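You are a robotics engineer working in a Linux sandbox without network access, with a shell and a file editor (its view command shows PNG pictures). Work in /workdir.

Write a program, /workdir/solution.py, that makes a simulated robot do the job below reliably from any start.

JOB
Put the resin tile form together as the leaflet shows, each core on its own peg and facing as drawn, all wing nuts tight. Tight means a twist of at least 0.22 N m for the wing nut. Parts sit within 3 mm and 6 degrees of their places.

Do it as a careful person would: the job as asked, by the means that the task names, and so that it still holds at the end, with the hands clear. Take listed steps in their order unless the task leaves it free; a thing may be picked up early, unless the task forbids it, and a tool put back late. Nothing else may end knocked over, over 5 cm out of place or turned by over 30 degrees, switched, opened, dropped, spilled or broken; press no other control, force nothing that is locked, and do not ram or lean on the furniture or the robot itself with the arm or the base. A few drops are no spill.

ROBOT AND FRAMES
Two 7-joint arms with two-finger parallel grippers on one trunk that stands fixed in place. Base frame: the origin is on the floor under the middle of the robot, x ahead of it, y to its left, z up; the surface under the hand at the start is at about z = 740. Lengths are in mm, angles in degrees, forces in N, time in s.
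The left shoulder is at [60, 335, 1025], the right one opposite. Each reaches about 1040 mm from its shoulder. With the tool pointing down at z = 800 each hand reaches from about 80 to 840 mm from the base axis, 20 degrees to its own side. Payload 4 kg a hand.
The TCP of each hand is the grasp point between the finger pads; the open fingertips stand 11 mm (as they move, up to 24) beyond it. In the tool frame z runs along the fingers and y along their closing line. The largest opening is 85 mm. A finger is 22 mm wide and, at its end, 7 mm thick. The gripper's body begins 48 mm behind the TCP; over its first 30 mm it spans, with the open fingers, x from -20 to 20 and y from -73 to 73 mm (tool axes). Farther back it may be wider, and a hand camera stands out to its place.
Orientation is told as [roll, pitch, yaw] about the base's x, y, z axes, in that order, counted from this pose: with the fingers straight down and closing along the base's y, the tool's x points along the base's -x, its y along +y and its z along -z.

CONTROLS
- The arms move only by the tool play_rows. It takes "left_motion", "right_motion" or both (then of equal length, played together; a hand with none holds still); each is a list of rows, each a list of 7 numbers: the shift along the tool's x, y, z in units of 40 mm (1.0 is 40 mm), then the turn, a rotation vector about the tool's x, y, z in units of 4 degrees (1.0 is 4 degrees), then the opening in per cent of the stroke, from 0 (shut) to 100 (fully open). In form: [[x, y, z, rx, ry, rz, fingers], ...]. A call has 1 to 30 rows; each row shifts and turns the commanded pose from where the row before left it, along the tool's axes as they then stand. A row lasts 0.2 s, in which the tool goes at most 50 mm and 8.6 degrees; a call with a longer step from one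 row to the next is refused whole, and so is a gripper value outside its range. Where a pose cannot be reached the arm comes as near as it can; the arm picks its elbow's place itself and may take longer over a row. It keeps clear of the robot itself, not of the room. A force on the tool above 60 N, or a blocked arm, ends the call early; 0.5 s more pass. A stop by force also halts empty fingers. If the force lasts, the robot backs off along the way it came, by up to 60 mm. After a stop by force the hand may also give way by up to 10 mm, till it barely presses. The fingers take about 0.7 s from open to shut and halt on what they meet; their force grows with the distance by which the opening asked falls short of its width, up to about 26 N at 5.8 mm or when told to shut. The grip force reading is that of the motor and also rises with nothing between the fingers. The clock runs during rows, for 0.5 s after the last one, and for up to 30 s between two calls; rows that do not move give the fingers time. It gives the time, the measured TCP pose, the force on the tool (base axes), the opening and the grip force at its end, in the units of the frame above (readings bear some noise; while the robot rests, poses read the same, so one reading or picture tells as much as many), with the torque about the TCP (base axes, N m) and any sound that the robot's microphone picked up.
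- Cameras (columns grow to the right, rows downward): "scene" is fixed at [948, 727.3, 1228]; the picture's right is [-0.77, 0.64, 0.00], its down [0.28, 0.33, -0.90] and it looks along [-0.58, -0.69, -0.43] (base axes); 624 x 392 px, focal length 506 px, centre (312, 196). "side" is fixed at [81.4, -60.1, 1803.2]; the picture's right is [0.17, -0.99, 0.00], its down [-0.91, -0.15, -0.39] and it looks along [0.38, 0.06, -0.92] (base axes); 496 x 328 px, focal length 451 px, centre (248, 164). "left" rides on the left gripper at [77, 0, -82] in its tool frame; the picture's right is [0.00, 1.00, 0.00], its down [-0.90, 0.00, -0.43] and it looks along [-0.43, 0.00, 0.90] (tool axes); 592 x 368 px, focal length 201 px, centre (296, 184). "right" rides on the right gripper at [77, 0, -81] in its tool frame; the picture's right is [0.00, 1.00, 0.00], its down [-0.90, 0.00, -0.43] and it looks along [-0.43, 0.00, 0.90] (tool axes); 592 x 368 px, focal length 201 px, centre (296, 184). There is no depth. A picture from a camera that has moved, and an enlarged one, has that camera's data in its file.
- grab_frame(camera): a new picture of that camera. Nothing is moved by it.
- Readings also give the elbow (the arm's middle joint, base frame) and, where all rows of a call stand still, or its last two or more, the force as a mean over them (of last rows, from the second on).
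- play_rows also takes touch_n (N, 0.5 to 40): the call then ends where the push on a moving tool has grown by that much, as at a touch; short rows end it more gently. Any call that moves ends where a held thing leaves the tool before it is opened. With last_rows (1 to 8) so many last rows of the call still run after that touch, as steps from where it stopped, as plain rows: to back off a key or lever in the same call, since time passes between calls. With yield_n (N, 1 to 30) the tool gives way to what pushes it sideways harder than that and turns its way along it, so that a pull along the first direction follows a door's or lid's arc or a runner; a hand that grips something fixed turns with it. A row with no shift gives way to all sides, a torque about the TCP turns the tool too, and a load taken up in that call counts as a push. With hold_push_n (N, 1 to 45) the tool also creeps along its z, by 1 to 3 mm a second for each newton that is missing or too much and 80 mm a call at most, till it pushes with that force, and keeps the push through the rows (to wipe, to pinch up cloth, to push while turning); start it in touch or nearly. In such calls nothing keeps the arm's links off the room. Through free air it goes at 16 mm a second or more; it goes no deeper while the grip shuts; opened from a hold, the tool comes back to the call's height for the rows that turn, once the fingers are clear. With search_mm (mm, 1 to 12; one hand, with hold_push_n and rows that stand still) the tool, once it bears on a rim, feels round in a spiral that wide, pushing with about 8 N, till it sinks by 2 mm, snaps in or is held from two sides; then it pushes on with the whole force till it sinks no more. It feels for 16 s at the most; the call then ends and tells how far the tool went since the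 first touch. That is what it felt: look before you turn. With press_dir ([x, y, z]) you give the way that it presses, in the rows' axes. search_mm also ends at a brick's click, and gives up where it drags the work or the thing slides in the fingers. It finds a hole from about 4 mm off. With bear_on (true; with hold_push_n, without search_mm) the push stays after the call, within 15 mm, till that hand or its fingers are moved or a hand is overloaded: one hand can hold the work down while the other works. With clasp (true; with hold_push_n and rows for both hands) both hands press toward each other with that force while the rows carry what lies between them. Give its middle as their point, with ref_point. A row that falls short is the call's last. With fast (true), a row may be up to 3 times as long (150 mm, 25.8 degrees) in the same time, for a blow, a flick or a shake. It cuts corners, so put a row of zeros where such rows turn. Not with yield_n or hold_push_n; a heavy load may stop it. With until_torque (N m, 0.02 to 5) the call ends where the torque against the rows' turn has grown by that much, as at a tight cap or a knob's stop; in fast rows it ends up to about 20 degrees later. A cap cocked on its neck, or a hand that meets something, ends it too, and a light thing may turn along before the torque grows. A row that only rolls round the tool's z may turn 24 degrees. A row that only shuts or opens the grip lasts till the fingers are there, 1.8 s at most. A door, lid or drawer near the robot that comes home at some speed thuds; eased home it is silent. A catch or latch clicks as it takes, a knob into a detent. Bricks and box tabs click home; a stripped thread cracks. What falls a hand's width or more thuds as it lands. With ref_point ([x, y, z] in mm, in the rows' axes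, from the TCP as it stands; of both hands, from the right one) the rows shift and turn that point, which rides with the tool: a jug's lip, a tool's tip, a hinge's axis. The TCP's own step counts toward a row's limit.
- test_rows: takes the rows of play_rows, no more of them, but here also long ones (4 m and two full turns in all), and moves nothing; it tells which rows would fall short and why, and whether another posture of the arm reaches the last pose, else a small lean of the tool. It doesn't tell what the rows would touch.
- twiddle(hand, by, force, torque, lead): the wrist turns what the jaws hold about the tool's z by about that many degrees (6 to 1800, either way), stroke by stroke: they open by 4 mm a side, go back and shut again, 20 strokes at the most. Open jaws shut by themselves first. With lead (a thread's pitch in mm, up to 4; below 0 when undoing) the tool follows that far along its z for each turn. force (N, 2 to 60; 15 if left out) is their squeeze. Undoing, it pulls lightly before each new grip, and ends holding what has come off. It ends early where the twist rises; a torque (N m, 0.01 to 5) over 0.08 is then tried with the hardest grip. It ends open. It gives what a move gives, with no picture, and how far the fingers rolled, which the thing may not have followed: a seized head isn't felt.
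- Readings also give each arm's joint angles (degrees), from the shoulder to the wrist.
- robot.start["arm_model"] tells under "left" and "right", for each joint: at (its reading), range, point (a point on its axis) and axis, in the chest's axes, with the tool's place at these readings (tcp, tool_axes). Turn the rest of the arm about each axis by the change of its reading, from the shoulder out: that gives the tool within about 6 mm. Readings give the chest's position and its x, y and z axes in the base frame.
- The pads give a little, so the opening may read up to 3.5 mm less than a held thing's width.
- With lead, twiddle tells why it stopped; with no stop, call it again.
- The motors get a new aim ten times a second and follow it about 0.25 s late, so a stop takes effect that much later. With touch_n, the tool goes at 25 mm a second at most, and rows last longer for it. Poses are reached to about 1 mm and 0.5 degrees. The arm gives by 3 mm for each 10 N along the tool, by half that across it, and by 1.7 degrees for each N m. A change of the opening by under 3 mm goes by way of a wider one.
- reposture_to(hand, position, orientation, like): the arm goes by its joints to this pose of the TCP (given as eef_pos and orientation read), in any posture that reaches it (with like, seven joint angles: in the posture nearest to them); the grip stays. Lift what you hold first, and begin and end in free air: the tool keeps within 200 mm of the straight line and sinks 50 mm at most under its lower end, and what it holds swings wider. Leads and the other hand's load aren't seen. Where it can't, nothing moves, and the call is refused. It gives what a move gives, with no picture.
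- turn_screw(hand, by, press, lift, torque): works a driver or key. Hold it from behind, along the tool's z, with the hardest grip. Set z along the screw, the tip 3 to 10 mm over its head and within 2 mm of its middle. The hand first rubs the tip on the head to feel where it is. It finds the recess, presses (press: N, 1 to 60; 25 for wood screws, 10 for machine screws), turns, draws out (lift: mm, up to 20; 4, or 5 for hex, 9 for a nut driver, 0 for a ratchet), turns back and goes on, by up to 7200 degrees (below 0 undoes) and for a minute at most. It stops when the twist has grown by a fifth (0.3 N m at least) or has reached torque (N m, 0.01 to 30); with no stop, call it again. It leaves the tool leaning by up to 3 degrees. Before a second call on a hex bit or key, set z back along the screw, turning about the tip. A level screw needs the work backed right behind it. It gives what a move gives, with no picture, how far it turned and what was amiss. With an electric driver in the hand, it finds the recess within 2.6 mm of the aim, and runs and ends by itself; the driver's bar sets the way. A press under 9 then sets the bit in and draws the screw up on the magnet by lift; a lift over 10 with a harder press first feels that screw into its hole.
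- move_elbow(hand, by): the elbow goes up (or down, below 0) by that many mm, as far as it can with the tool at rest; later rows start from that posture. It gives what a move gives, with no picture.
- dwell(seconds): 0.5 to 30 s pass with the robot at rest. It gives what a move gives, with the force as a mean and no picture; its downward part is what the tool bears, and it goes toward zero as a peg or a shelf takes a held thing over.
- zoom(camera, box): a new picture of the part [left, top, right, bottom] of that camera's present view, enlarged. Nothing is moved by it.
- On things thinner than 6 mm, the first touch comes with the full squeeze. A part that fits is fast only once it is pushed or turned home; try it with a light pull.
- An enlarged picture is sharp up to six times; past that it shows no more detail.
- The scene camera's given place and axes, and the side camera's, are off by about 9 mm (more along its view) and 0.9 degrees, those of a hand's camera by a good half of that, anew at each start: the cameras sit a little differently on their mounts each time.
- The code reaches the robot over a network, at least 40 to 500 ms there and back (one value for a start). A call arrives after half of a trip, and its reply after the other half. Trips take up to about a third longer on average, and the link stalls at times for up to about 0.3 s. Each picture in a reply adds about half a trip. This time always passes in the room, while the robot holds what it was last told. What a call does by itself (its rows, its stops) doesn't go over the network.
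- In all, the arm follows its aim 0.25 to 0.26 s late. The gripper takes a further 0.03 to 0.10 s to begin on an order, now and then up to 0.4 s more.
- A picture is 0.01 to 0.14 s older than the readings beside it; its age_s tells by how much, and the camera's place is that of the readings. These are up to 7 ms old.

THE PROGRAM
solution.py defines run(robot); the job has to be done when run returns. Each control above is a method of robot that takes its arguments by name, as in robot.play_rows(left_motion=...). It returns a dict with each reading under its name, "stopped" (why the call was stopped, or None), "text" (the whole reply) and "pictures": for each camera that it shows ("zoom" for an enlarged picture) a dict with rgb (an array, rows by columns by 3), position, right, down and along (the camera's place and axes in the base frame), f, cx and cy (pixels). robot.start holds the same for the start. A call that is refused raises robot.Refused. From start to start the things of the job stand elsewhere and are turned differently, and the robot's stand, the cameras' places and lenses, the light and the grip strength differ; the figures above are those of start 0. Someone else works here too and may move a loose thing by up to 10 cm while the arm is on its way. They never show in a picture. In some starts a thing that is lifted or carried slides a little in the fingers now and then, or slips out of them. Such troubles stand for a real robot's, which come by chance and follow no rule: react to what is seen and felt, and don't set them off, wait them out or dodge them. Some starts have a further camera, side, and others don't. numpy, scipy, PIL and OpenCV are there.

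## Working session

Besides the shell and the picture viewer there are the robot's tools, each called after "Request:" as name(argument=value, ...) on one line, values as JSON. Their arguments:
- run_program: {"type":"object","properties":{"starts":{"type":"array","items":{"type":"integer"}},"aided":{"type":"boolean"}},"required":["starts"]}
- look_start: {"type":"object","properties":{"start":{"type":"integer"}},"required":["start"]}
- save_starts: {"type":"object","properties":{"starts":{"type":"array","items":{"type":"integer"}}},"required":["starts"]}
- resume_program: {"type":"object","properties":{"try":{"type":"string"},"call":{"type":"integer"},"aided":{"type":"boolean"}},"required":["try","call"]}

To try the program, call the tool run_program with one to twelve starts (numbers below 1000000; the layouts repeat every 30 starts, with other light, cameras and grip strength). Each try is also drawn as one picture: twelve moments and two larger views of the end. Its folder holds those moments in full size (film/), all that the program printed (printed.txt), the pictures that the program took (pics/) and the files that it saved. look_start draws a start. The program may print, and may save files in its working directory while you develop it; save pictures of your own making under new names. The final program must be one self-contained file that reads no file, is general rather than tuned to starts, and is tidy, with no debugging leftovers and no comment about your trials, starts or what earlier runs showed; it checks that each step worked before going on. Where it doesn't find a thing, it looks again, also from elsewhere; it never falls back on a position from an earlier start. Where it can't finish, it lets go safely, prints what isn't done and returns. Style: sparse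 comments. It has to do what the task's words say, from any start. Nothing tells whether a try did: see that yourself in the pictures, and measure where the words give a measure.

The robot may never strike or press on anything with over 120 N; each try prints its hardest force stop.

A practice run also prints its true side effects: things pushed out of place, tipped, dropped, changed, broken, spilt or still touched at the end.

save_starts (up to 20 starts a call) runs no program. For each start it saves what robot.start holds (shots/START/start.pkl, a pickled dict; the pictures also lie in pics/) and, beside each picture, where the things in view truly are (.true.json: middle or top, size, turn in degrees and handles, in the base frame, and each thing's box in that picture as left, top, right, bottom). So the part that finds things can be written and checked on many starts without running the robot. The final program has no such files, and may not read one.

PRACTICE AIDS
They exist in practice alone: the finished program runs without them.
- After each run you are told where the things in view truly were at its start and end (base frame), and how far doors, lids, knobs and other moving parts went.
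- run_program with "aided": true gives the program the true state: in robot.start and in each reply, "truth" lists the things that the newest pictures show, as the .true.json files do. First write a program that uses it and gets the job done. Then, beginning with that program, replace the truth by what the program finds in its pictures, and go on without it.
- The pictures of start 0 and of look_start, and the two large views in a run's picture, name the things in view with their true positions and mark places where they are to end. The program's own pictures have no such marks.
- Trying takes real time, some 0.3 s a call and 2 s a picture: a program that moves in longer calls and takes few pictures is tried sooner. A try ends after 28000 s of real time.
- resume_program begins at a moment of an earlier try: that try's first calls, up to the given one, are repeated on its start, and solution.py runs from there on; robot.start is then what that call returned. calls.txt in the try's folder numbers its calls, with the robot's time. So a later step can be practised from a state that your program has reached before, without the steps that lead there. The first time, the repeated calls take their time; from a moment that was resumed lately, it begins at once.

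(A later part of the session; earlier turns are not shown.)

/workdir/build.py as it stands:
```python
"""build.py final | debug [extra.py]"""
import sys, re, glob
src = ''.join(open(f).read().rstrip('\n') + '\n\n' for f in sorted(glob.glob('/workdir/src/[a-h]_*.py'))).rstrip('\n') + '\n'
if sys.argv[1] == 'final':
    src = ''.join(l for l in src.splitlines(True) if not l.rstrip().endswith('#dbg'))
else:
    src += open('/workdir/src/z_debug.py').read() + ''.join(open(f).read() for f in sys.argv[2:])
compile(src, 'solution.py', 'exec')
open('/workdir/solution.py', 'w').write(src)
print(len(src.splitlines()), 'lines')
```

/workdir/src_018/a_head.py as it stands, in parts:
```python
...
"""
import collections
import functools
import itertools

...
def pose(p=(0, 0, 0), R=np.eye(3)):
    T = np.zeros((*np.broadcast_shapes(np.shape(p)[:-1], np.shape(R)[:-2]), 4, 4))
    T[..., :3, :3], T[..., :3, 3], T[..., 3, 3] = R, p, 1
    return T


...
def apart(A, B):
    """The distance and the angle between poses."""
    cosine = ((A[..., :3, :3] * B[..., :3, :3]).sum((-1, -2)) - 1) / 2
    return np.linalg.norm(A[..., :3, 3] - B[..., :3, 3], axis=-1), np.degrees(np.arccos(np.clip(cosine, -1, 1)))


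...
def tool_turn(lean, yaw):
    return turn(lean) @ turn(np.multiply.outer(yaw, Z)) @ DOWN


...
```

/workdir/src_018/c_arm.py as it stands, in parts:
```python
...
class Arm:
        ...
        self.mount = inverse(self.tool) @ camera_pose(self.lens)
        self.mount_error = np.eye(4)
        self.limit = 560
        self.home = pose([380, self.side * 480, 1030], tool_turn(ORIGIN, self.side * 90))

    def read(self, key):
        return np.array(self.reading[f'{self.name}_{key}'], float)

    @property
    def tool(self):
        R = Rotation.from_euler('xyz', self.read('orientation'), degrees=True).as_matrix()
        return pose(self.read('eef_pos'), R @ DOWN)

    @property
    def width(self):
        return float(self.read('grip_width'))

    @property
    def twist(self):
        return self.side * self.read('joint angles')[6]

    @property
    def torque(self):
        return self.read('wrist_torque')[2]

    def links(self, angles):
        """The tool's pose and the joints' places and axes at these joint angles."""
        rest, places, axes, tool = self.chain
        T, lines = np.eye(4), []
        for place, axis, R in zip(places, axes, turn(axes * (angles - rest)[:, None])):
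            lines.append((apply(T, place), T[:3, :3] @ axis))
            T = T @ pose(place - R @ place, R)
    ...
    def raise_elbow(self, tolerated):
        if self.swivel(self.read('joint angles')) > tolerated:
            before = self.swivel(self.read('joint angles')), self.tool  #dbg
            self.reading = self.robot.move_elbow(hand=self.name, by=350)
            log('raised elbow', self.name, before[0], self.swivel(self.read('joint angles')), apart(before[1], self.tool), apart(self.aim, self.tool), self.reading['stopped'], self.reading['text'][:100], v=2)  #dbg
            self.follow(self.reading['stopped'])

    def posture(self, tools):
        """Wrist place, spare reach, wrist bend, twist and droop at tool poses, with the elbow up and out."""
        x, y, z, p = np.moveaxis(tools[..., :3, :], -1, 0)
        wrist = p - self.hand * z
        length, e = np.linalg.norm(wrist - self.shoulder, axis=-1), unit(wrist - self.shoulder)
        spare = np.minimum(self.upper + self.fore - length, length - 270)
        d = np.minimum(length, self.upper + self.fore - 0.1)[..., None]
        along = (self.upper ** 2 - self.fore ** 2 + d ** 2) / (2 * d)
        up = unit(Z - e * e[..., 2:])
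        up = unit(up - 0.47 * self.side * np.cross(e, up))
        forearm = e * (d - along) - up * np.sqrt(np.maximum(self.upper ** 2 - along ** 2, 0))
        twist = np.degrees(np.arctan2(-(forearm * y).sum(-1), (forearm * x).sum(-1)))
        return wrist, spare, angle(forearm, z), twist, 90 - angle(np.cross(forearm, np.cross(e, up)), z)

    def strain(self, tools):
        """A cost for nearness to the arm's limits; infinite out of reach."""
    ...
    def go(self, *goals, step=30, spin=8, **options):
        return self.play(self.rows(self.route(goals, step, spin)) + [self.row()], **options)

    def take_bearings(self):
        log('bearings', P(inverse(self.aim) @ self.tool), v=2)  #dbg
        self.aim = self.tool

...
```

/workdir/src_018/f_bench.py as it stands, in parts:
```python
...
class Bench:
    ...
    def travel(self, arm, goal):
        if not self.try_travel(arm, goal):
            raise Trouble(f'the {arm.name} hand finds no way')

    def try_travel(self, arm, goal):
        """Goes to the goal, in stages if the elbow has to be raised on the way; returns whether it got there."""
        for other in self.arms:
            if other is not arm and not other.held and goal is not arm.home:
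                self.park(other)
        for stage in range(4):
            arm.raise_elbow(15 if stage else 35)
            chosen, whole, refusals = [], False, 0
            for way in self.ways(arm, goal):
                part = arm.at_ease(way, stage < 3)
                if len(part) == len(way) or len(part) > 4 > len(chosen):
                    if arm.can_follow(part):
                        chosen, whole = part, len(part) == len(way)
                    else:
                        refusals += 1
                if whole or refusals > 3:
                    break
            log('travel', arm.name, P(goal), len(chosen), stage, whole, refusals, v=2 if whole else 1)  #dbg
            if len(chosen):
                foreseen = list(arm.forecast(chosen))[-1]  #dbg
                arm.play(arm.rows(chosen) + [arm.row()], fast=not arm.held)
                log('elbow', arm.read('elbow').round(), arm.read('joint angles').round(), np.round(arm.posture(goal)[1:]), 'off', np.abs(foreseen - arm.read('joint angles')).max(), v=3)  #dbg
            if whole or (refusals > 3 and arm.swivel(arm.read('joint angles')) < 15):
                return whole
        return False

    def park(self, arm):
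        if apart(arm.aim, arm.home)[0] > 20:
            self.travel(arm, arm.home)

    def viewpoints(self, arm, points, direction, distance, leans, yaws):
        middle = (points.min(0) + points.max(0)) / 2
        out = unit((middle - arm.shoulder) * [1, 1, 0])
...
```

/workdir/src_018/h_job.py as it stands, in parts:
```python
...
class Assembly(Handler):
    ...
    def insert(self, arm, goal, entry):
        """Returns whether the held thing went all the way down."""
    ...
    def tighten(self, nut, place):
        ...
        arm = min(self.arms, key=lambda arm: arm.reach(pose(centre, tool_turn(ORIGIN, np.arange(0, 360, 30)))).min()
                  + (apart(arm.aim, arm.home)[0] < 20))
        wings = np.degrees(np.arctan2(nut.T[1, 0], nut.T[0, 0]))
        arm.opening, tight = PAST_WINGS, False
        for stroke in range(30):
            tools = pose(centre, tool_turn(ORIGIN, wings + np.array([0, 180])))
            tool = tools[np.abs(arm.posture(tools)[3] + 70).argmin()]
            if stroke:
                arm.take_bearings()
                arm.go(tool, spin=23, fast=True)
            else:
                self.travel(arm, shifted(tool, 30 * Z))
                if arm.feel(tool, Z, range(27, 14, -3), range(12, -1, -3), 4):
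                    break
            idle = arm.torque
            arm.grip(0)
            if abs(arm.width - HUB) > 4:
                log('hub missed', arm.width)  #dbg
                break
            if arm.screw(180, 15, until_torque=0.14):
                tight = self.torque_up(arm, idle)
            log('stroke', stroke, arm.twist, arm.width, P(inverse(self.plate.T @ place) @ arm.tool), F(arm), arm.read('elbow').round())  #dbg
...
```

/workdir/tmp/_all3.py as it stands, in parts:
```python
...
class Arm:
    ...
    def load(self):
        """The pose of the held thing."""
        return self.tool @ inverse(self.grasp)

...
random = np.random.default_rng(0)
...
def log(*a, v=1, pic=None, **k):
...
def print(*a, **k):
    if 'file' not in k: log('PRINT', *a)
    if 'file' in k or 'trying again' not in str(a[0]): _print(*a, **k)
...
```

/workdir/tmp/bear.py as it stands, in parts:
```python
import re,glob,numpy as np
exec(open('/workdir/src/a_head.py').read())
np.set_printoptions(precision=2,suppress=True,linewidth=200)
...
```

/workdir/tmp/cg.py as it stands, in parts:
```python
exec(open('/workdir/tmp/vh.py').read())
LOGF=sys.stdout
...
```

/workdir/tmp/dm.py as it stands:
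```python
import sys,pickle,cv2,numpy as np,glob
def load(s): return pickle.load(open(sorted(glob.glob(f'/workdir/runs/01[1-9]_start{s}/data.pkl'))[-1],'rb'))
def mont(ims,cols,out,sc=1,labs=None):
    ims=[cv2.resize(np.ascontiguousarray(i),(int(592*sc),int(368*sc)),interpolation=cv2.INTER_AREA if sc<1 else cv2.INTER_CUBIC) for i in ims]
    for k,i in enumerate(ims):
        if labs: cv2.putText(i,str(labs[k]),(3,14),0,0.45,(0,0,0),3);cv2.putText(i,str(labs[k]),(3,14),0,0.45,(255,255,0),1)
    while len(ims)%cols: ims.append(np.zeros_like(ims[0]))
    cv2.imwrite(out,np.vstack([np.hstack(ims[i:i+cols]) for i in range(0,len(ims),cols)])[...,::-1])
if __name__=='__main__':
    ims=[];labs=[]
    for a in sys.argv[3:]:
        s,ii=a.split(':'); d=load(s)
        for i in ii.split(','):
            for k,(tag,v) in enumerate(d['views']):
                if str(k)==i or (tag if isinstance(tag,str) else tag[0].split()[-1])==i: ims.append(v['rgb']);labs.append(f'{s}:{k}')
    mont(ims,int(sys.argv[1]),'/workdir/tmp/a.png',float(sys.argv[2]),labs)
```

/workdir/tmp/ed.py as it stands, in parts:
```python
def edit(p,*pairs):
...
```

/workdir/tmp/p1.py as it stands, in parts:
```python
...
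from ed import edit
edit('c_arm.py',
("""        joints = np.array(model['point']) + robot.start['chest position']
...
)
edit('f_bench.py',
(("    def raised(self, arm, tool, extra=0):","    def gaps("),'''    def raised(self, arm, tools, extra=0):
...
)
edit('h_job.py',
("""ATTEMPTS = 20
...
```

```bash
cd /workdir; python - <<'E'
import pickle,glob
for s in range(30):
    try: d=pickle.load(open(f'shots/{s}/start.pkl','rb'))
    except Exception as e: print(s,e); continue
    print(s,[round(x) for x in d['left_joint angles']],[round(x) for x in d['right_joint angles']])
print(d['arm_model']['right']['range'])
E
grep -n "elbow\|travel" runs/018_start16/log.txt | head -24 | cut -c1-170; grep -c "finds no way" runs/01[5-8]*/log.txt | grep -v ":0"
```

```text
0 [0, 33, -37, 78, 19, 76, 143] [-36, 35, -80, 82, 34, 91, 138]
1 [-1, 15, -32, 85, 8, 83, 148] [-25, 32, -64, 86, 29, 80, 140]
2 [-1, 13, -30, 85, 7, 84, 151] [-22, 32, -58, 88, 28, 76, 141]
3 [13, 21, -25, 77, 9, 84, 142] [-34, 33, -73, 86, 32, 84, 140]
4 [-4, 30, -41, 75, 19, 82, 144] [-52, 38, -92, 93, 38, 89, 138]
5 [21, 25, -19, 80, 8, 77, 140] [-49, 35, -88, 89, 35, 90, 141]
6 [18, 22, -22, 76, 8, 83, 141] [122, -38, 80, 93, 38, 94, 138]
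7 [14, 20, -22, 79, 7, 83, 144] [-48, 29, -83, 84, 29, 92, 147]
8 [-25, 21, -66, 88, 19, 84, 139] [-26, 30, -64, 80, 27, 86, 144]
9 [-33, 25, -65, 79, 22, 89, 151] [18, 23, -22, 74, 8, 85, 140]
10 [-1, 14, -30, 88, 7, 80, 150] [0, 20, -38, 85, 13, 78, 141]
11 [24, 24, -17, 67, 7, 90, 141] [-35, 37, -62, 80, 33, 82, 153]
12 [-6, 30, -39, 82, 19, 75, 146] [-36, 33, -75, 86, 32, 86, 140]
13 [-3, 33, -42, 77, 22, 78, 141] [-34, 39, -64, 81, 35, 81, 150]
14 [-9, 19, -26, 86, 8, 77, 162] [10, 20, -28, 79, 10, 83, 142]
15 [0, 24, -43, 84, 16, 78, 136] [-40, 39, -83, 91, 39, 85, 135]
16 [15, 21, -23, 75, 8, 86, 143] [118, -37, 77, 91, 36, 97, 141]
17 [-8, 26, -36, 83, 16, 76, 151] [-25, 33, -64, 85, 30, 81, 140]
18 [3, 34, -36, 75, 20, 77, 141] [-30, 30, -67, 82, 27, 86, 144]
19 [-33, 25, -64, 81, 23, 88, 150] [-9, 32, -47, 79, 23, 78, 142]
20 [11, 20, -28, 76, 9, 86, 143] [-32, 21, -72, 90, 20, 84, 139]
21 [-9, 13, -38, 85, 8, 85, 151] [0, 20, -36, 87, 12, 77, 142]
22 [7, 21, -31, 85, 11, 77, 141] [-48, 35, -88, 89, 35, 89, 140]
23 [-33, 28, -82, 89, 28, 88, 130] [-23, 32, -64, 79, 28, 86, 141]
24 [28, 38, -9, 44, 6, 99, 146] [30, 26, 55, 86, -21, 79, -154]
25 [6, 34, -33, 73, 18, 78, 142] [-33, 21, -73, 88, 20, 86, 140]
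26 [11, 36, -31, 66, 18, 83, 140] [-40, 28, -60, 93, 26, 74, 155]
27 [44, 20, 0, 86, 0, 74, 135] [30, 18, 63, 83, -16, 88, -147]
28 [-6, 20, -44, 85, 14, 81, 141] [-40, 39, -84, 92, 39, 84, 134]
29 [27, 27, 45, 86, -19, 75, -160] [-2, 20, -39, 87, 12, 78, 142]
[[-175.0, 175.0], [-126.0, 126.0], [-175.0, 175.0], [2.0, 145.0], [-175.0, 175.0], [-117.0, 117.0], [-175.0, 175.0]]
1:2   raised elbow right 56.38 20.08 (0.14 0.00) (0.14 0.00) None t: 2.0
5:2   travel right [380.0 -480.0 1030.0]v[0 -0]-90 12 0 True 0
6:5     elbow [97.00 -389.00 1440.00] [107.00 -10.00 128.00 103.00 8.00 71.00 108.00] [201.00 75.00 -93.00 66.00] off 0.38
7:5   travel left [577.3 1.3 1061.1]v[0 -0]0 9 0 True 0
8:8     elbow [337.00 196.00 1311.00] [27.00 48.00 -20.00 34.00 15.00 100.00 142.00] [30.00 102.00 139.00 65.00] off 0.28
10:8   travel left [676.0 -57.7 1186.5]v[-17 -36]-0 9 0 True 0
11:12     elbow [265.00 238.00 1379.00] [26.00 33.00 -19.00 51.00 22.00 59.00 136.00] [70.00 63.00 130.00 46.00] off 0.42
17:12   travel left [615.8 -25.7 946.8]v[0 -0]0 10 0 True 0
18:18     elbow [375.00 177.00 1257.00] [27.00 57.00 -20.00 35.00 17.00 90.00 141.00] [34.00 91.00 138.00 66.00] off 0.56
19:18   travel left [604.3 35.8 927.6]v[-25 0]0 7 0 True 0
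20:21     elbow [367.00 345.00 1310.00] [-2.00 48.00 -37.00 71.00 4.00 58.00 155.00] [137.00 57.00 156.00 57.00] off 2.17
21:21   travel left [346.5 13.2 1090.5]v[1 -32]135 18 0 True 0
22:27     elbow [-24.00 236.00 1428.00] [137.00 17.00 87.00 103.00 10.00 57.00 -12.00] [208.00 81.00 -53.00 38.00] off 92.34
23:27   travel left [513.7 -15.0 944.6]v[-28 -4]-175 12 0 True 0
24:31     elbow [218.00 134.00 1363.00] [53.00 36.00 46.00 93.00 -60.00 64.00 11.00] [219.00 40.00 -38.00 40.00] off 0.66
25:31   travel left [462.1 -34.7 920.0]v[-18 -24]-175 7 0 True 0
26:34     elbow [76.00 78.00 1361.00] [88.00 36.00 66.00 114.00 -70.00 36.00 14.00] [154.00 32.00 -108.00 13.00] off 12.48
27:37   raised elbow left 35.94 12.05 (0.36 0.00) (0.78 0.33) None t: 36.7
31:37   travel left [380.0 480.0 1030.0]v[0 -0]90 16 0 True 0
32:41     elbow [104.00 376.00 1442.00] [-42.00 8.00 -19.00 101.00 3.00 71.00 112.00] [201.00 75.00 92.00 66.00] off 61.44
33:41 travel right [614.7 -54.8 947.0]v[0 -0]0 11 0 False 0
34:45     elbow [356.00 -368.00 1322.00] [170.00 -46.00 122.00 74.00 38.00 81.00 116.00] [79.00 82.00 -141.00 65.00] off 0.68
35:46   raised elbow right 41.55 32.56 (0.91 0.00) (1.18 0.22) None t: 46.0
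39:46 travel right [614.7 -54.8 947.0]v[0 -0]0 8 1 False 0
runs/016_start5/log.txt:17
runs/016_start6/log.txt:5
runs/018_start16/log.txt:3
```

```bash
cd /workdir; python - <<'E'
import sys; sys.path.insert(0,'/workdir/tmp'); from ed import edit
edit('c_arm.py',
("    def posture(self, tools):",'''    @property
    def wound(self):
        """Whether the shoulder is turned so far round that it nears its stop."""
        turned, raised = self.read('joint angles')[:2]
        return abs(turned) > (90 if raised < 0 else 140)

    def unwind(self):
        """Takes the plain posture; the hand must be at home, where that hardly moves it."""
        with contextlib.suppress(self.robot.Refused):
            before = self.read('joint angles')  #dbg
            self.reading = self.robot.reposture_to(hand=self.name, position=self.home[:3, 3].tolist(),
                                                   orientation=[0, 0, 90 * self.side], like=[-20, 8, 0, 101, 0, 71, 110])
            log('unwound', self.name, before, self.read('joint angles'), apart(self.tool, self.home), self.reading['stopped'])  #dbg
            self.take_bearings()

    def posture(self, tools):'''))
edit('a_head.py',("import collections\n","import collections\nimport contextlib\n"))
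edit('f_bench.py',
("            arm.raise_elbow(15 if stage else 35)\n","""            if arm.wound and goal is not arm.home and (stage or not arm.held):
                self.park(arm)
            arm.raise_elbow(15 if stage else 35)
"""),
("""            self.travel(arm, arm.home)
""","""            self.travel(arm, arm.home)
        if arm.wound:
            arm.unwind()
"""))
edit('h_job.py',
("""                arm.take_bearings()
                arm.go(tool, spin=23, fast=True)
""","""                arm.go(tool, spin=23, fast=True)
                if apart(arm.tool, tool)[0] > 1.2:
                    arm.take_bearings()
                    arm.go(tool)
"""))
E
cat > tmp/x_unwind.py <<'E'
def MAIN(robot):
    b = Assembly(robot); b.safe_height = 860
    rng = np.random.default_rng(1)
    for a in b.arms[::-1]:
        for k in range(4):
            while True:
                g = pose([rng.uniform(350, 720), a.side * rng.uniform(-150, 480), rng.uniform(930, 980)], tool_turn(np.append(rng.normal(size=2) * 20, 0), rng.uniform(0, 360)))
                if a.strain(g) < 2 and g[0, 3] < 720: break
            log(b.try_travel(a, g), apart(a.tool, g), a.read('joint angles').round())
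        b.park(a); a.unwind()
E
python build.py debug tmp/x_unwind.py; grep -n "hub missed" runs/01[5-8]*/log.txt | head; tmp/lg.sh 018_start20 0 5000 200 2000 | grep -n "wing nut" | head -40
```

```text
2132 lines
runs/016_start10/log.txt:891:1968 hub missed 3.40
runs/016_start10/log.txt:915:2066 hub missed 5.50
runs/016_start10/log.txt:1062:2516 hub missed 3.50
runs/016_start10/log.txt:1143:2822 hub missed 3.50
runs/016_start10/log.txt:1167:2921 hub missed 5.70
runs/016_start13/log.txt:906:1930 hub missed 3.70
runs/016_start13/log.txt:987:2162 hub missed 3.80
runs/016_start13/log.txt:1074:2415 hub missed 3.60
runs/016_start19/log.txt:1141:2068 hub missed 3.70
runs/016_start19/log.txt:1345:2657 hub missed 3.50
24:176 found wing nut [508.6 -369.7 763.4]^[0.6 0.1]77.7 0.61 288.51
25:176 found wing nut [408.8 -457.6 763.7]^[-2.2 1.7]-110.8 0.55 143.44
26:176 found wing nut [648.9 -482.5 748.6]^[0.0 -0.0]39.0 0.51 162.82
27:176 found wing nut [715.1 -475.4 747.5]^[-1.8 0.3]65.9 0.53 117.50
230:1376 ===== wing nut [36.00 117.00 53.00] 0
231:1390 located wing nut [508.9 -369.8 763.7]^[0.0 -0.0]77.6 0.86 moved (0.43 0.57) true[-0.9 -0.2 0.3]y78t0 #87
240:1601 located wing nut [599.7 67.8 822.7]^[-0.0 -0.0]-65.2 0.76 moved (1.58 26.31) true[-0.7 0.2 0.3]y115t0 #91
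241:1611 located wing nut [599.5 67.6 822.7]^[-0.0 -0.0]-65.2 0.72 moved (0.21 0.01) true[-0.5 0.4 0.3]y115t0 #92
243:1611 ===== wing nut [-36.00 117.00 53.00] 0
244:1623 located wing nut [409.1 -457.7 763.7]^[0.0 0.0]-110.9 0.83 moved (0.36 2.75) true[238.9 -25.3 -14.7]y-141t0 #93
253:1816 located wing nut [526.8 68.1 822.7]^[0.0 0.0]-155.5 0.74 moved (0.81 26.44) true[71.2 -0.1 0.3]y115t0 #97
254:1826 located wing nut [526.7 68.4 822.7]^[0.0 0.0]-155.5 0.70 moved (0.26 0.08) true[71.3 -0.4 0.3]y115t0 #98
256:1826 ===== wing nut [36.00 -117.00 53.00] 0
257:1838 located wing nut [648.9 -482.8 748.7]^[0.0 0.0]38.9 0.84 moved (0.37 0.13) true[-0.9 -0.2 0.3]y-141t0 #99
261:1856 PRINT wing nut: the fingers did not close on it; trying again
262:1856 ===== wing nut [36.00 -117.00 53.00] 1
263:1864 located wing nut [654.3 -481.2 748.7]^[-0.0 -0.0]24.1 0.83 moved (5.60 14.80) true[-1.3 0.2 0.3]y-156t0 #101
267:1882 PRINT wing nut: the fingers did not close on it; trying again
268:1882 ===== wing nut [36.00 -117.00 53.00] 2
269:1891 located wing nut [664.3 -478.6 748.7]^[-0.0 -0.0]20.5 0.82 moved (10.29 3.57) true[-1.3 -0.4 0.3]y-159t0 #103
273:1910 PRINT wing nut: the fingers did not close on it; trying again
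274:1910 ===== wing nut [36.00 -117.00 53.00] 3
275:1918 located wing nut [674.2 -477.5 748.7]^[-0.0 -0.0]19.5 0.81 moved (9.95 0.99) true[-1.2 -0.5 0.3]y-160t0 #105
280:1946 PRINT wing nut: stopped in row 5 (right hand): the held thing left the tool; the commanded pose is now the measured one; trying again
281:1946 ===== wing nut [36.00 -117.00 53.00] 4
282:1954 NOT located wing nut 14 0.29 #107
283:1974 located wing nut [446.7 91.8 764.1]^[12.9 -8.5]67.8 0.55 moved (38.67 17.29) true[-0.7 -0.8 -0.1]y-112t0 #108
284:1985 located wing nut [446.5 92.0 763.7]^[-0.0 -0.0]67.8 0.86 moved (0.45 15.46) true[-0.5 -1.0 0.3]y-112t0 #109
285:1994 located wing nut [446.5 91.9 763.7]^[-0.0 0.0]67.7 0.87 moved (0.06 0.13) true[-0.5 -0.9 0.3]y-112t0 #110
294:2196 located wing nut [598.5 -166.0 822.7]^[-0.0 0.0]178.1 0.69 moved (0.79 26.27) true[-0.5 -0.0 0.3]y-2t0 #114
295:2206 located wing nut [598.4 -166.1 822.7]^[-0.0 0.0]178.1 0.68 moved (0.15 0.00) true[-0.4 0.1 0.3]y-2t0 #115
297:2206 ===== wing nut [-36.00 -117.00 53.00] 0
298:2217 located wing nut [715.0 -475.6 748.7]^[0.0 -0.0]66.6 0.81 moved (1.31 1.99) true[-117.0 309.6 74.3]y-2t0 #116
307:2406 located wing nut [526.5 -165.8 822.7]^[-0.0 -0.0]176.1 0.70 moved (0.79 26.12) true[71.5 -0.2 0.3]y-2t0 #120
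308:2415 located wing nut [526.4 -166.0 822.7]^[-0.0 -0.0]176.1 0.68 moved (0.16 0.03) true[71.6 -0.0 0.3]y-2t0 #121
310:2422 PRINT The form is put together and the wing nuts are tight.
```

Request:
run_program(starts=[6,16], aided=true)

```text
start 6: the program ran to its end; ended at 70 s after 31 calls; force stops 0; side effects: none; picture: runs/019_start6/film.png
truly, at the start (base frame, mm): floor liner middle [492.0, 265.0, 766.0], turned 0.0 degrees; grooved wall middle [492.0, 145.0, 772.0], turned 0.0 degrees; clamp bar middle [664.0, 246.0, 757.0], turned -138.0 degrees; grooved wall middle [383.0, -82.0, 772.0], turned 100.0 degrees; clamp bar middle [586.0, 426.0, 745.0], turned -115.0 degrees; divider middle [587.0, -255.0, 768.0], turned -90.0 degrees; divider middle [587.0, -297.0, 768.0], turned -90.0 degrees; divider middle [587.0, -339.0, 768.0], turned -90.0 degrees; divider middle [587.0, -381.0, 768.0], turned -90.0 degrees; divider middle [587.0, -423.0, 768.0], turned -90.0 degrees; red triangle core middle [685.0, -436.0, 760.0], turned 68.0 degrees; green round core middle [360.0, -259.0, 775.0], turned 145.0 degrees; yellow diamond core middle [568.0, -521.0, 760.0], turned 28.0 degrees; blue cross core middle [516.0, -433.0, 775.0], turned -66.0 degrees; wing nut middle [355.0, -530.0, 749.0], turned 131.0 degrees; wing nut middle [372.0, -329.0, 764.0], turned -166.0 degrees
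truly, at the end (base frame, mm): floor liner middle [492.0, 265.0, 766.0], turned 0.0 degrees; grooved wall middle [492.0, 145.0, 772.0], turned 0.0 degrees; clamp bar middle [664.0, 246.0, 757.0], turned -138.0 degrees; grooved wall middle [383.0, -82.0, 772.0], turned 100.0 degrees; clamp bar middle [586.0, 426.0, 745.0], turned -115.0 degrees; divider middle [587.0, -255.0, 768.0], turned -90.0 degrees; divider middle [587.0, -297.0, 768.0], turned -90.0 degrees; divider middle [587.0, -339.0, 768.0], turned -90.0 degrees; divider middle [587.0, -381.0, 768.0], turned -90.0 degrees; divider middle [587.0, -423.0, 768.0], turned -90.0 degrees; red triangle core middle [685.0, -436.0, 760.0], turned 68.0 degrees; green round core middle [360.0, -259.0, 775.0], turned 145.0 degrees; yellow diamond core middle [568.0, -521.0, 760.0], turned 28.0 degrees; blue cross core middle [516.0, -433.0, 775.0], turned -66.0 degrees; wing nut middle [355.0, -530.0, 749.0], turned 131.0 degrees; wing nut middle [372.0, -329.0, 764.0], turned -166.0 degrees

start 16: the program ran to its end; ended at 66 s after 31 calls; force stops 0; side effects: none; picture: runs/019_start16/film.png
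truly, at the start (base frame, mm): floor liner middle [542.0, 265.0, 766.0], turned 0.0 degrees; grooved wall middle [497.0, 139.0, 772.0], turned 173.0 degrees; clamp bar middle [476.0, 388.0, 754.0], turned 70.0 degrees; grooved wall middle [542.0, 197.0, 772.0], turned 0.0 degrees; clamp bar middle [728.0, 381.0, 745.0], turned 25.0 degrees; divider middle [637.0, -255.0, 768.0], turned -90.0 degrees; divider middle [637.0, -297.0, 768.0], turned -90.0 degrees; divider middle [637.0, -339.0, 768.0], turned -90.0 degrees; divider middle [637.0, -381.0, 768.0], turned -90.0 degrees; divider middle [637.0, -423.0, 768.0], turned -90.0 degrees; red triangle core middle [541.0, -417.0, 775.0], turned -90.0 degrees; green round core middle [436.0, -294.0, 775.0], turned 110.0 degrees; yellow diamond core middle [437.0, -537.0, 760.0], turned -4.0 degrees; blue cross core middle [654.0, -178.0, 775.0], turned 9.0 degrees; wing nut middle [470.0, -412.0, 764.0], turned -135.0 degrees; wing nut middle [666.0, -496.0, 749.0], turned -148.0 degrees
truly, at the end (base frame, mm): floor liner middle [542.0, 265.0, 766.0], turned 0.0 degrees; grooved wall middle [497.0, 139.0, 772.0], turned 173.0 degrees; clamp bar middle [476.0, 388.0, 754.0], turned 70.0 degrees; grooved wall middle [542.0, 197.0, 772.0], turned 0.0 degrees; clamp bar middle [728.0, 381.0, 745.0], turned 25.0 degrees; divider middle [637.0, -255.0, 768.0], turned -90.0 degrees; divider middle [637.0, -297.0, 768.0], turned -90.0 degrees; divider middle [637.0, -339.0, 768.0], turned -90.0 degrees; divider middle [637.0, -381.0, 768.0], turned -90.0 degrees; divider middle [637.0, -423.0, 768.0], turned -90.0 degrees; red triangle core middle [541.0, -417.0, 775.0], turned -90.0 degrees; green round core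 middle [436.0, -294.0, 775.0], turned 110.0 degrees; yellow diamond core middle [437.0, -537.0, 760.0], turned -4.0 degrees; blue cross core middle [654.0, -178.0, 775.0], turned 9.0 degrees; wing nut middle [470.0, -412.0, 764.0], turned -135.0 degrees; wing nut middle [666.0, -496.0, 749.0], turned -148.0 degrees
```

```bash
cd /workdir; grep -h "unwound\|True\b.*\[\|False\|Trace\|raised" runs/019_start6/log.txt runs/019_start16/log.txt | grep -v " travel" | cut -c1-220; awk '$1>=1838 && $1<=1946' runs/018_start20/log.txt | grep "plan\|gripped\|touched" | cut -c1-220
```

```text
6   raised elbow right 56.73 17.23 (0.14 0.00) (0.14 0.00) None t: 5.9
16 unwound right [110.90 -9.40 133.10 102.60 7.00 71.30 110.30] [-22.30 7.50 3.60 101.50 -0.60 70.80 116.20] (0.47 0.24) None
20 True (1.31 0.47) [27.00 51.00 53.00 73.00 -8.00 82.00 -9.00]
23   raised elbow right 39.94 3.33 (0.22 0.14) (1.26 0.36) None t: 22.8
26 True (2.41 0.53) [12.00 50.00 -16.00 47.00 6.00 82.00 -9.00]
30 True (2.18 0.28) [-17.00 22.00 -8.00 100.00 -10.00 61.00 -21.00]
35 True (1.80 0.31) [14.00 57.00 -57.00 56.00 25.00 104.00 113.00]
38   raised elbow right 48.70 7.51 (0.62 0.00) (1.29 0.31) None t: 37.8
44 unwound right [-6.20 7.80 21.90 101.70 -2.70 71.40 118.80] [-23.30 7.60 2.50 101.40 -0.50 71.10 116.00] (0.22 0.14) None
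50 True (0.31 0.14) [53.00 52.00 59.00 56.00 -44.00 92.00 -99.00]
52   raised elbow left 46.62 6.44 (1.22 0.14) (1.02 0.06) None t: 52.0
56 True (1.59 0.25) [25.00 0.00 26.00 126.00 9.00 38.00 -114.00]
60 True (0.89 0.42) [52.00 51.00 -10.00 44.00 17.00 101.00 -49.00]
63 True (0.99 0.20) [37.00 31.00 -24.00 93.00 35.00 34.00 -2.00]
70 unwound left [-49.50 9.50 -28.20 100.40 4.80 71.40 109.90] [-24.80 7.70 0.50 101.30 0.00 71.00 115.20] (0.49 0.14) None
5   raised elbow right 56.38 19.77 (0.14 0.00) (0.14 0.00) None t: 5.3
15 unwound right [106.10 -10.20 127.00 102.90 8.40 71.00 108.40] [-20.80 7.50 5.00 101.50 -0.40 70.90 115.90] (0.33 0.32) None
19 True (0.92 0.36) [26.00 51.00 53.00 73.00 -8.00 82.00 -9.00]
22   raised elbow right 39.74 2.62 (0.40 0.10) (1.00 0.30) None t: 21.8
25 True (2.05 0.31) [12.00 50.00 -15.00 47.00 6.00 82.00 -9.00]
28 True (1.43 0.57) [-18.00 23.00 -9.00 100.00 -10.00 61.00 -20.00]
34 True (1.98 0.44) [13.00 56.00 -58.00 56.00 25.00 104.00 113.00]
36   raised elbow right 48.73 8.24 (0.46 0.00) (2.33 0.44) None t: 36.4
42 unwound right [-6.80 7.40 21.30 101.80 -3.20 71.30 119.00] [-22.70 7.60 3.30 101.50 -0.80 70.90 116.30] (0.46 0.36) None
48 True (0.54 0.24) [52.00 51.00 56.00 56.00 -42.00 91.00 -100.00]
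50   raised elbow left 43.36 15.74 (0.82 0.00) (0.77 0.24) None t: 49.8
53 True (1.14 0.35) [39.00 -0.00 40.00 126.00 10.00 38.00 -115.00]
57 True (1.47 0.26) [56.00 50.00 2.00 44.00 10.00 100.00 -44.00]
61 True (0.96 0.19) [44.00 29.00 -14.00 93.00 25.00 32.00 6.00]
66 unwound left [-30.20 7.70 -5.30 101.40 0.50 71.00 114.50] [-24.40 7.60 1.30 101.30 -0.40 71.00 115.60] (0.32 0.37) None
1838 plan right 5.07 0 grasp [0.0 0.0 27.3]v[-0 -0]90 33.60 tool [646.7 -484.6 775.8]v[5 -6]129
1852 gripped 11.40 33.60 [0.4 -1.3 -2.0]^[0.3 -0.0]-0.3 F[1.8 0.8 3.9]T[0.09 0.01 0.01]
1864 plan right 8.07 0 grasp [-0.0 -0.0 27.3]v[0 -0]90 33.60 tool [651.7 -482.3 775.8]v[3 -7]114
1879 gripped 9.90 33.60 [0.5 -1.3 -2.0]^[0.3 -0.1]0.3 F[0.8 -0.3 2.9]T[0.02 0.00 -0.04]
1891 plan right 11.07 0 grasp [0.0 0.0 27.3]v[-0 -0]90 33.60 tool [661.7 -479.5 775.8]v[3 -7]111
1906 gripped 9.50 33.60 [0.2 -0.9 -2.2]^[0.4 -0.1]0.1 F[-0.2 -0.7 2.6]T[0.00 0.01 0.01]
1918 plan right 8.06 None grasp [0.0 -10.6 23.3]v[30 -0]90 33.60 tool [675.1 -488.3 771.9]v[31 2]107
1933 gripped 33.40 33.60 [0.5 0.1 -0.5]^[0.4 0.2]0.1 F[-0.5 0.3 -0.5]T[0.01 -0.02 -0.03]
```

```bash
cd /workdir; grep -n " drag" runs/*/log.txt | cut -c1-200 | head -20; echo; grep -h "PRINT" runs/018_start*/log.txt | grep -v start5 | sed -E 's/^[0-9]+ PRINT //; s/row [0-9]+/row N/; s/(left|right) hand/hand/' | cut -c1-90 | sort | uniq -c | sort -rn; for f in runs/018_start*/log.txt; do echo $f $(grep "=====" $f | awk '{print $NF}' | sort -n | tail -1) $(tail -1 $f | cut -c1-60); done
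```

```text
runs/013_start0/log.txt:611:1254 drag [620.6 293.8 774.3]v[0 0]180 [22.98 -19.28 0.00] 0.00
runs/013_start0/log.txt:614:1274 dragged [643.3 275.7 773.8]v[0 0]-180 F[-1.3 1.6 6.7]T[0.03 0.01 0.00]
runs/013_start0/log.txt:748:1690 drag [510.7 124.9 815.8]v[-0 -0]-0 [22.98 -19.28 0.00] 8.15
runs/013_start0/log.txt:751:1701 dragged [533.8 106.4 839.4]v[0 -0]0 F[0.8 0.3 -0.1]T[0.03 0.03 0.04]
runs/013_start17/log.txt:675:1447 drag [459.6 -41.0 811.6]v[-0 -0]180 [-28.19 10.26 0.00] 4.40
runs/013_start17/log.txt:678:1460 dragged [430.1 -28.6 806.0]v[0 -0]-180 F[0.0 0.5 -0.4]T[0.02 0.05 -0.03]
runs/013_start17/log.txt:688:1476 drag [455.1 -33.3 807.0]v[0 -0]180 [-30.00 0.00 0.00] 2.13
runs/013_start17/log.txt:699:1504 drag [458.1 -49.8 811.2]v[0 0]180 [-28.19 10.26 0.00] 3.67
runs/013_start17/log.txt:702:1518 dragged [429.3 -40.2 800.0]v[0 0]180 F[0.9 0.7 -0.4]T[0.00 0.01 0.03]
runs/013_start17/log.txt:712:1533 drag [449.7 -48.6 808.3]v[0 -0]165 [-28.19 10.26 0.00] 0.24
runs/013_start17/log.txt:723:1563 drag [449.7 -61.7 808.7]v[-0 0]165 [-28.19 10.26 0.00] 0.23
runs/013_start17/log.txt:730:1586 drag [449.4 -60.4 808.7]v[-0 0]165 [-22.98 19.28 0.00] 0.10
runs/013_start17/log.txt:741:1616 drag [457.6 -51.2 808.4]v[-0 0]165 [-22.98 19.28 0.00] 4.20
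runs/013_start17/log.txt:748:1637 drag [457.6 -52.6 808.4]v[0 -0]165 [-22.98 19.28 0.00] 4.18
runs/013_start17/log.txt:755:1657 drag [457.6 -52.6 808.7]v[-0 -0]165 [-22.98 19.28 0.00] 4.18
runs/013_start17/log.txt:758:1670 dragged [434.0 -33.4 802.3]v[0 -0]165 F[-0.2 -0.8 0.1]T[-0.02 0.02 -0.01]
runs/013_start17/log.txt:768:1686 drag [449.6 -61.0 808.1]v[-0 0]165 [-28.19 10.26 0.00] 0.21
runs/013_start4/log.txt:676:1313 drag [666.8 335.4 774.3]v[-0 0]180 [22.98 -19.28 0.00] 0.74
runs/013_start4/log.txt:679:1330 dragged [686.2 317.9 773.8]v[-0 0]-180 F[-3.4 0.7 6.5]T[-0.03 0.03 0.01]
runs/013_start4/log.txt:1015:2198 drag [544.3 116.3 797.1]v[0 -0]-75 [5.21 -29.54 0.00] 10.11

     17 liner: there is no place to put it down; trying again
     11 wing nut: the fingers did not close on it; trying again
      9 The form is put together and the wing nuts are tight.
      4 wing nut: stopped in row N (hand): the held thing left the tool; the commanded pose is now
      3 liner: stopped in row N (hand): the held thing left the tool; the commanded pose is now th
      3 divider: the hand finds no way; trying again
      2 divider: it seems to have been moved; trying again
      2 While clearing the hands: there is no place to put it down
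      1 wall: stopped in row N (hand): the held thing left the tool; the commanded pose is now the
      1 red core: stopped in row N (hand): the held thing left the tool; the commanded pose is now
      1 red core: it seems to have been moved; trying again
      1 liner: the fingers did not close on it; trying again
      1 divider: the fingers did not close on it; trying again
      1 divider: stopped in row N (hand): the held thing left the tool; the commanded pose is now 
      1 clamp bar: stopped in row N (hand): the held thing left the tool; the commanded pose is no
      1 Stopped: a liner could not be put in its place
      1 Not done: 1 x liner, 2 x wall, 1 x red core, 1 x green core, 1 x yellow core, 1 x blue cor
runs/018_start10/log.txt 2 2310 END real 3807.30 calls 1130 cpu 283.70 rss 285 {'play_r
runs/018_start16/log.txt 5 2881 END real 4753.37 calls 1753 cpu 360.93 rss 285 {'play_r
runs/018_start18/log.txt 5 3080 END real 4753.22 calls 1342 cpu 324.16 rss 284 {'play_r
runs/018_start19/log.txt 3 2256 END real 4138.61 calls 1243 cpu 318.24 rss 283 {'play_r
runs/018_start20/log.txt 4 2422 END real 3828.85 calls 1133 cpu 293.21 rss 285 {'play_r
runs/018_start23/log.txt 3 2444 END real 4078.98 calls 1160 cpu 300.85 rss 284 {'play_r
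runs/018_start24/log.txt 3 2568 END real 4539.72 calls 1305 cpu 303.71 rss 285 {'play_r
runs/018_start25/log.txt 1 1936 END real 3429.21 calls 1006 cpu 252.92 rss 286 {'play_r
runs/018_start26/log.txt 2 1818 END real 3103.44 calls 913 cpu 241.58 rss 283 {'play_ro
runs/018_start5/log.txt 19 528 END real 1122.52 calls 330 cpu 224.25 rss 285 {'play_row
```

```bash
cd /workdir; grep -n "reposture\|def move_elbow" tmp/fake.py; python build.py debug; (timeout 550 python tmp/fake.py 2 > tmp/f2.out 2>&1 &) ; timeout 550 python tmp/fake.py 19 > tmp/f19.out 2>&1; sleep 20; tail -3 tmp/f2.out tmp/f19.out | cut -c1-250; nproc; free -g | head -2; df -h /workdir | tail -1
```

```text
26:    def move_elbow(s,hand,by):
2122 lines
2
               total        used        free      shared  buff/cache   available
Mem:               3           0           3           0           0           3
/dev/vda        252G  5.7G   76G   7% /tail: option used in invalid context -- 3
```

```bash
cd /workdir; for f in tmp/f2.out tmp/f19.out; do tail -n 3 $f | cut -c1-250; done; tail -n 2 tmp/fake2.txt | cut -c1-200;  tail -n 2 tmp/fake19.txt | cut -c1-200
```

```text
start 2 scan 18
The form is put together and the wing nuts are tight.
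sim 1010 real 65
start 19 scan 18
The form is put together and the wing nuts are tight.
sim 1006 real 67
1010 PRINT The form is put together and the wing nuts are tight.
1010 PRINT sim 1010 real 65
1006 PRINT The form is put together and the wing nuts are tight.
1006 PRINT sim 1006 real 67
```

```bash
cd /workdir; free -m | head -3; rm -rf src_020; cp -r src src_020
```

```text
               total        used        free      shared  buff/cache   available
Mem:            3987         416        3353          13         503        3570
Swap:              0           0           0
```

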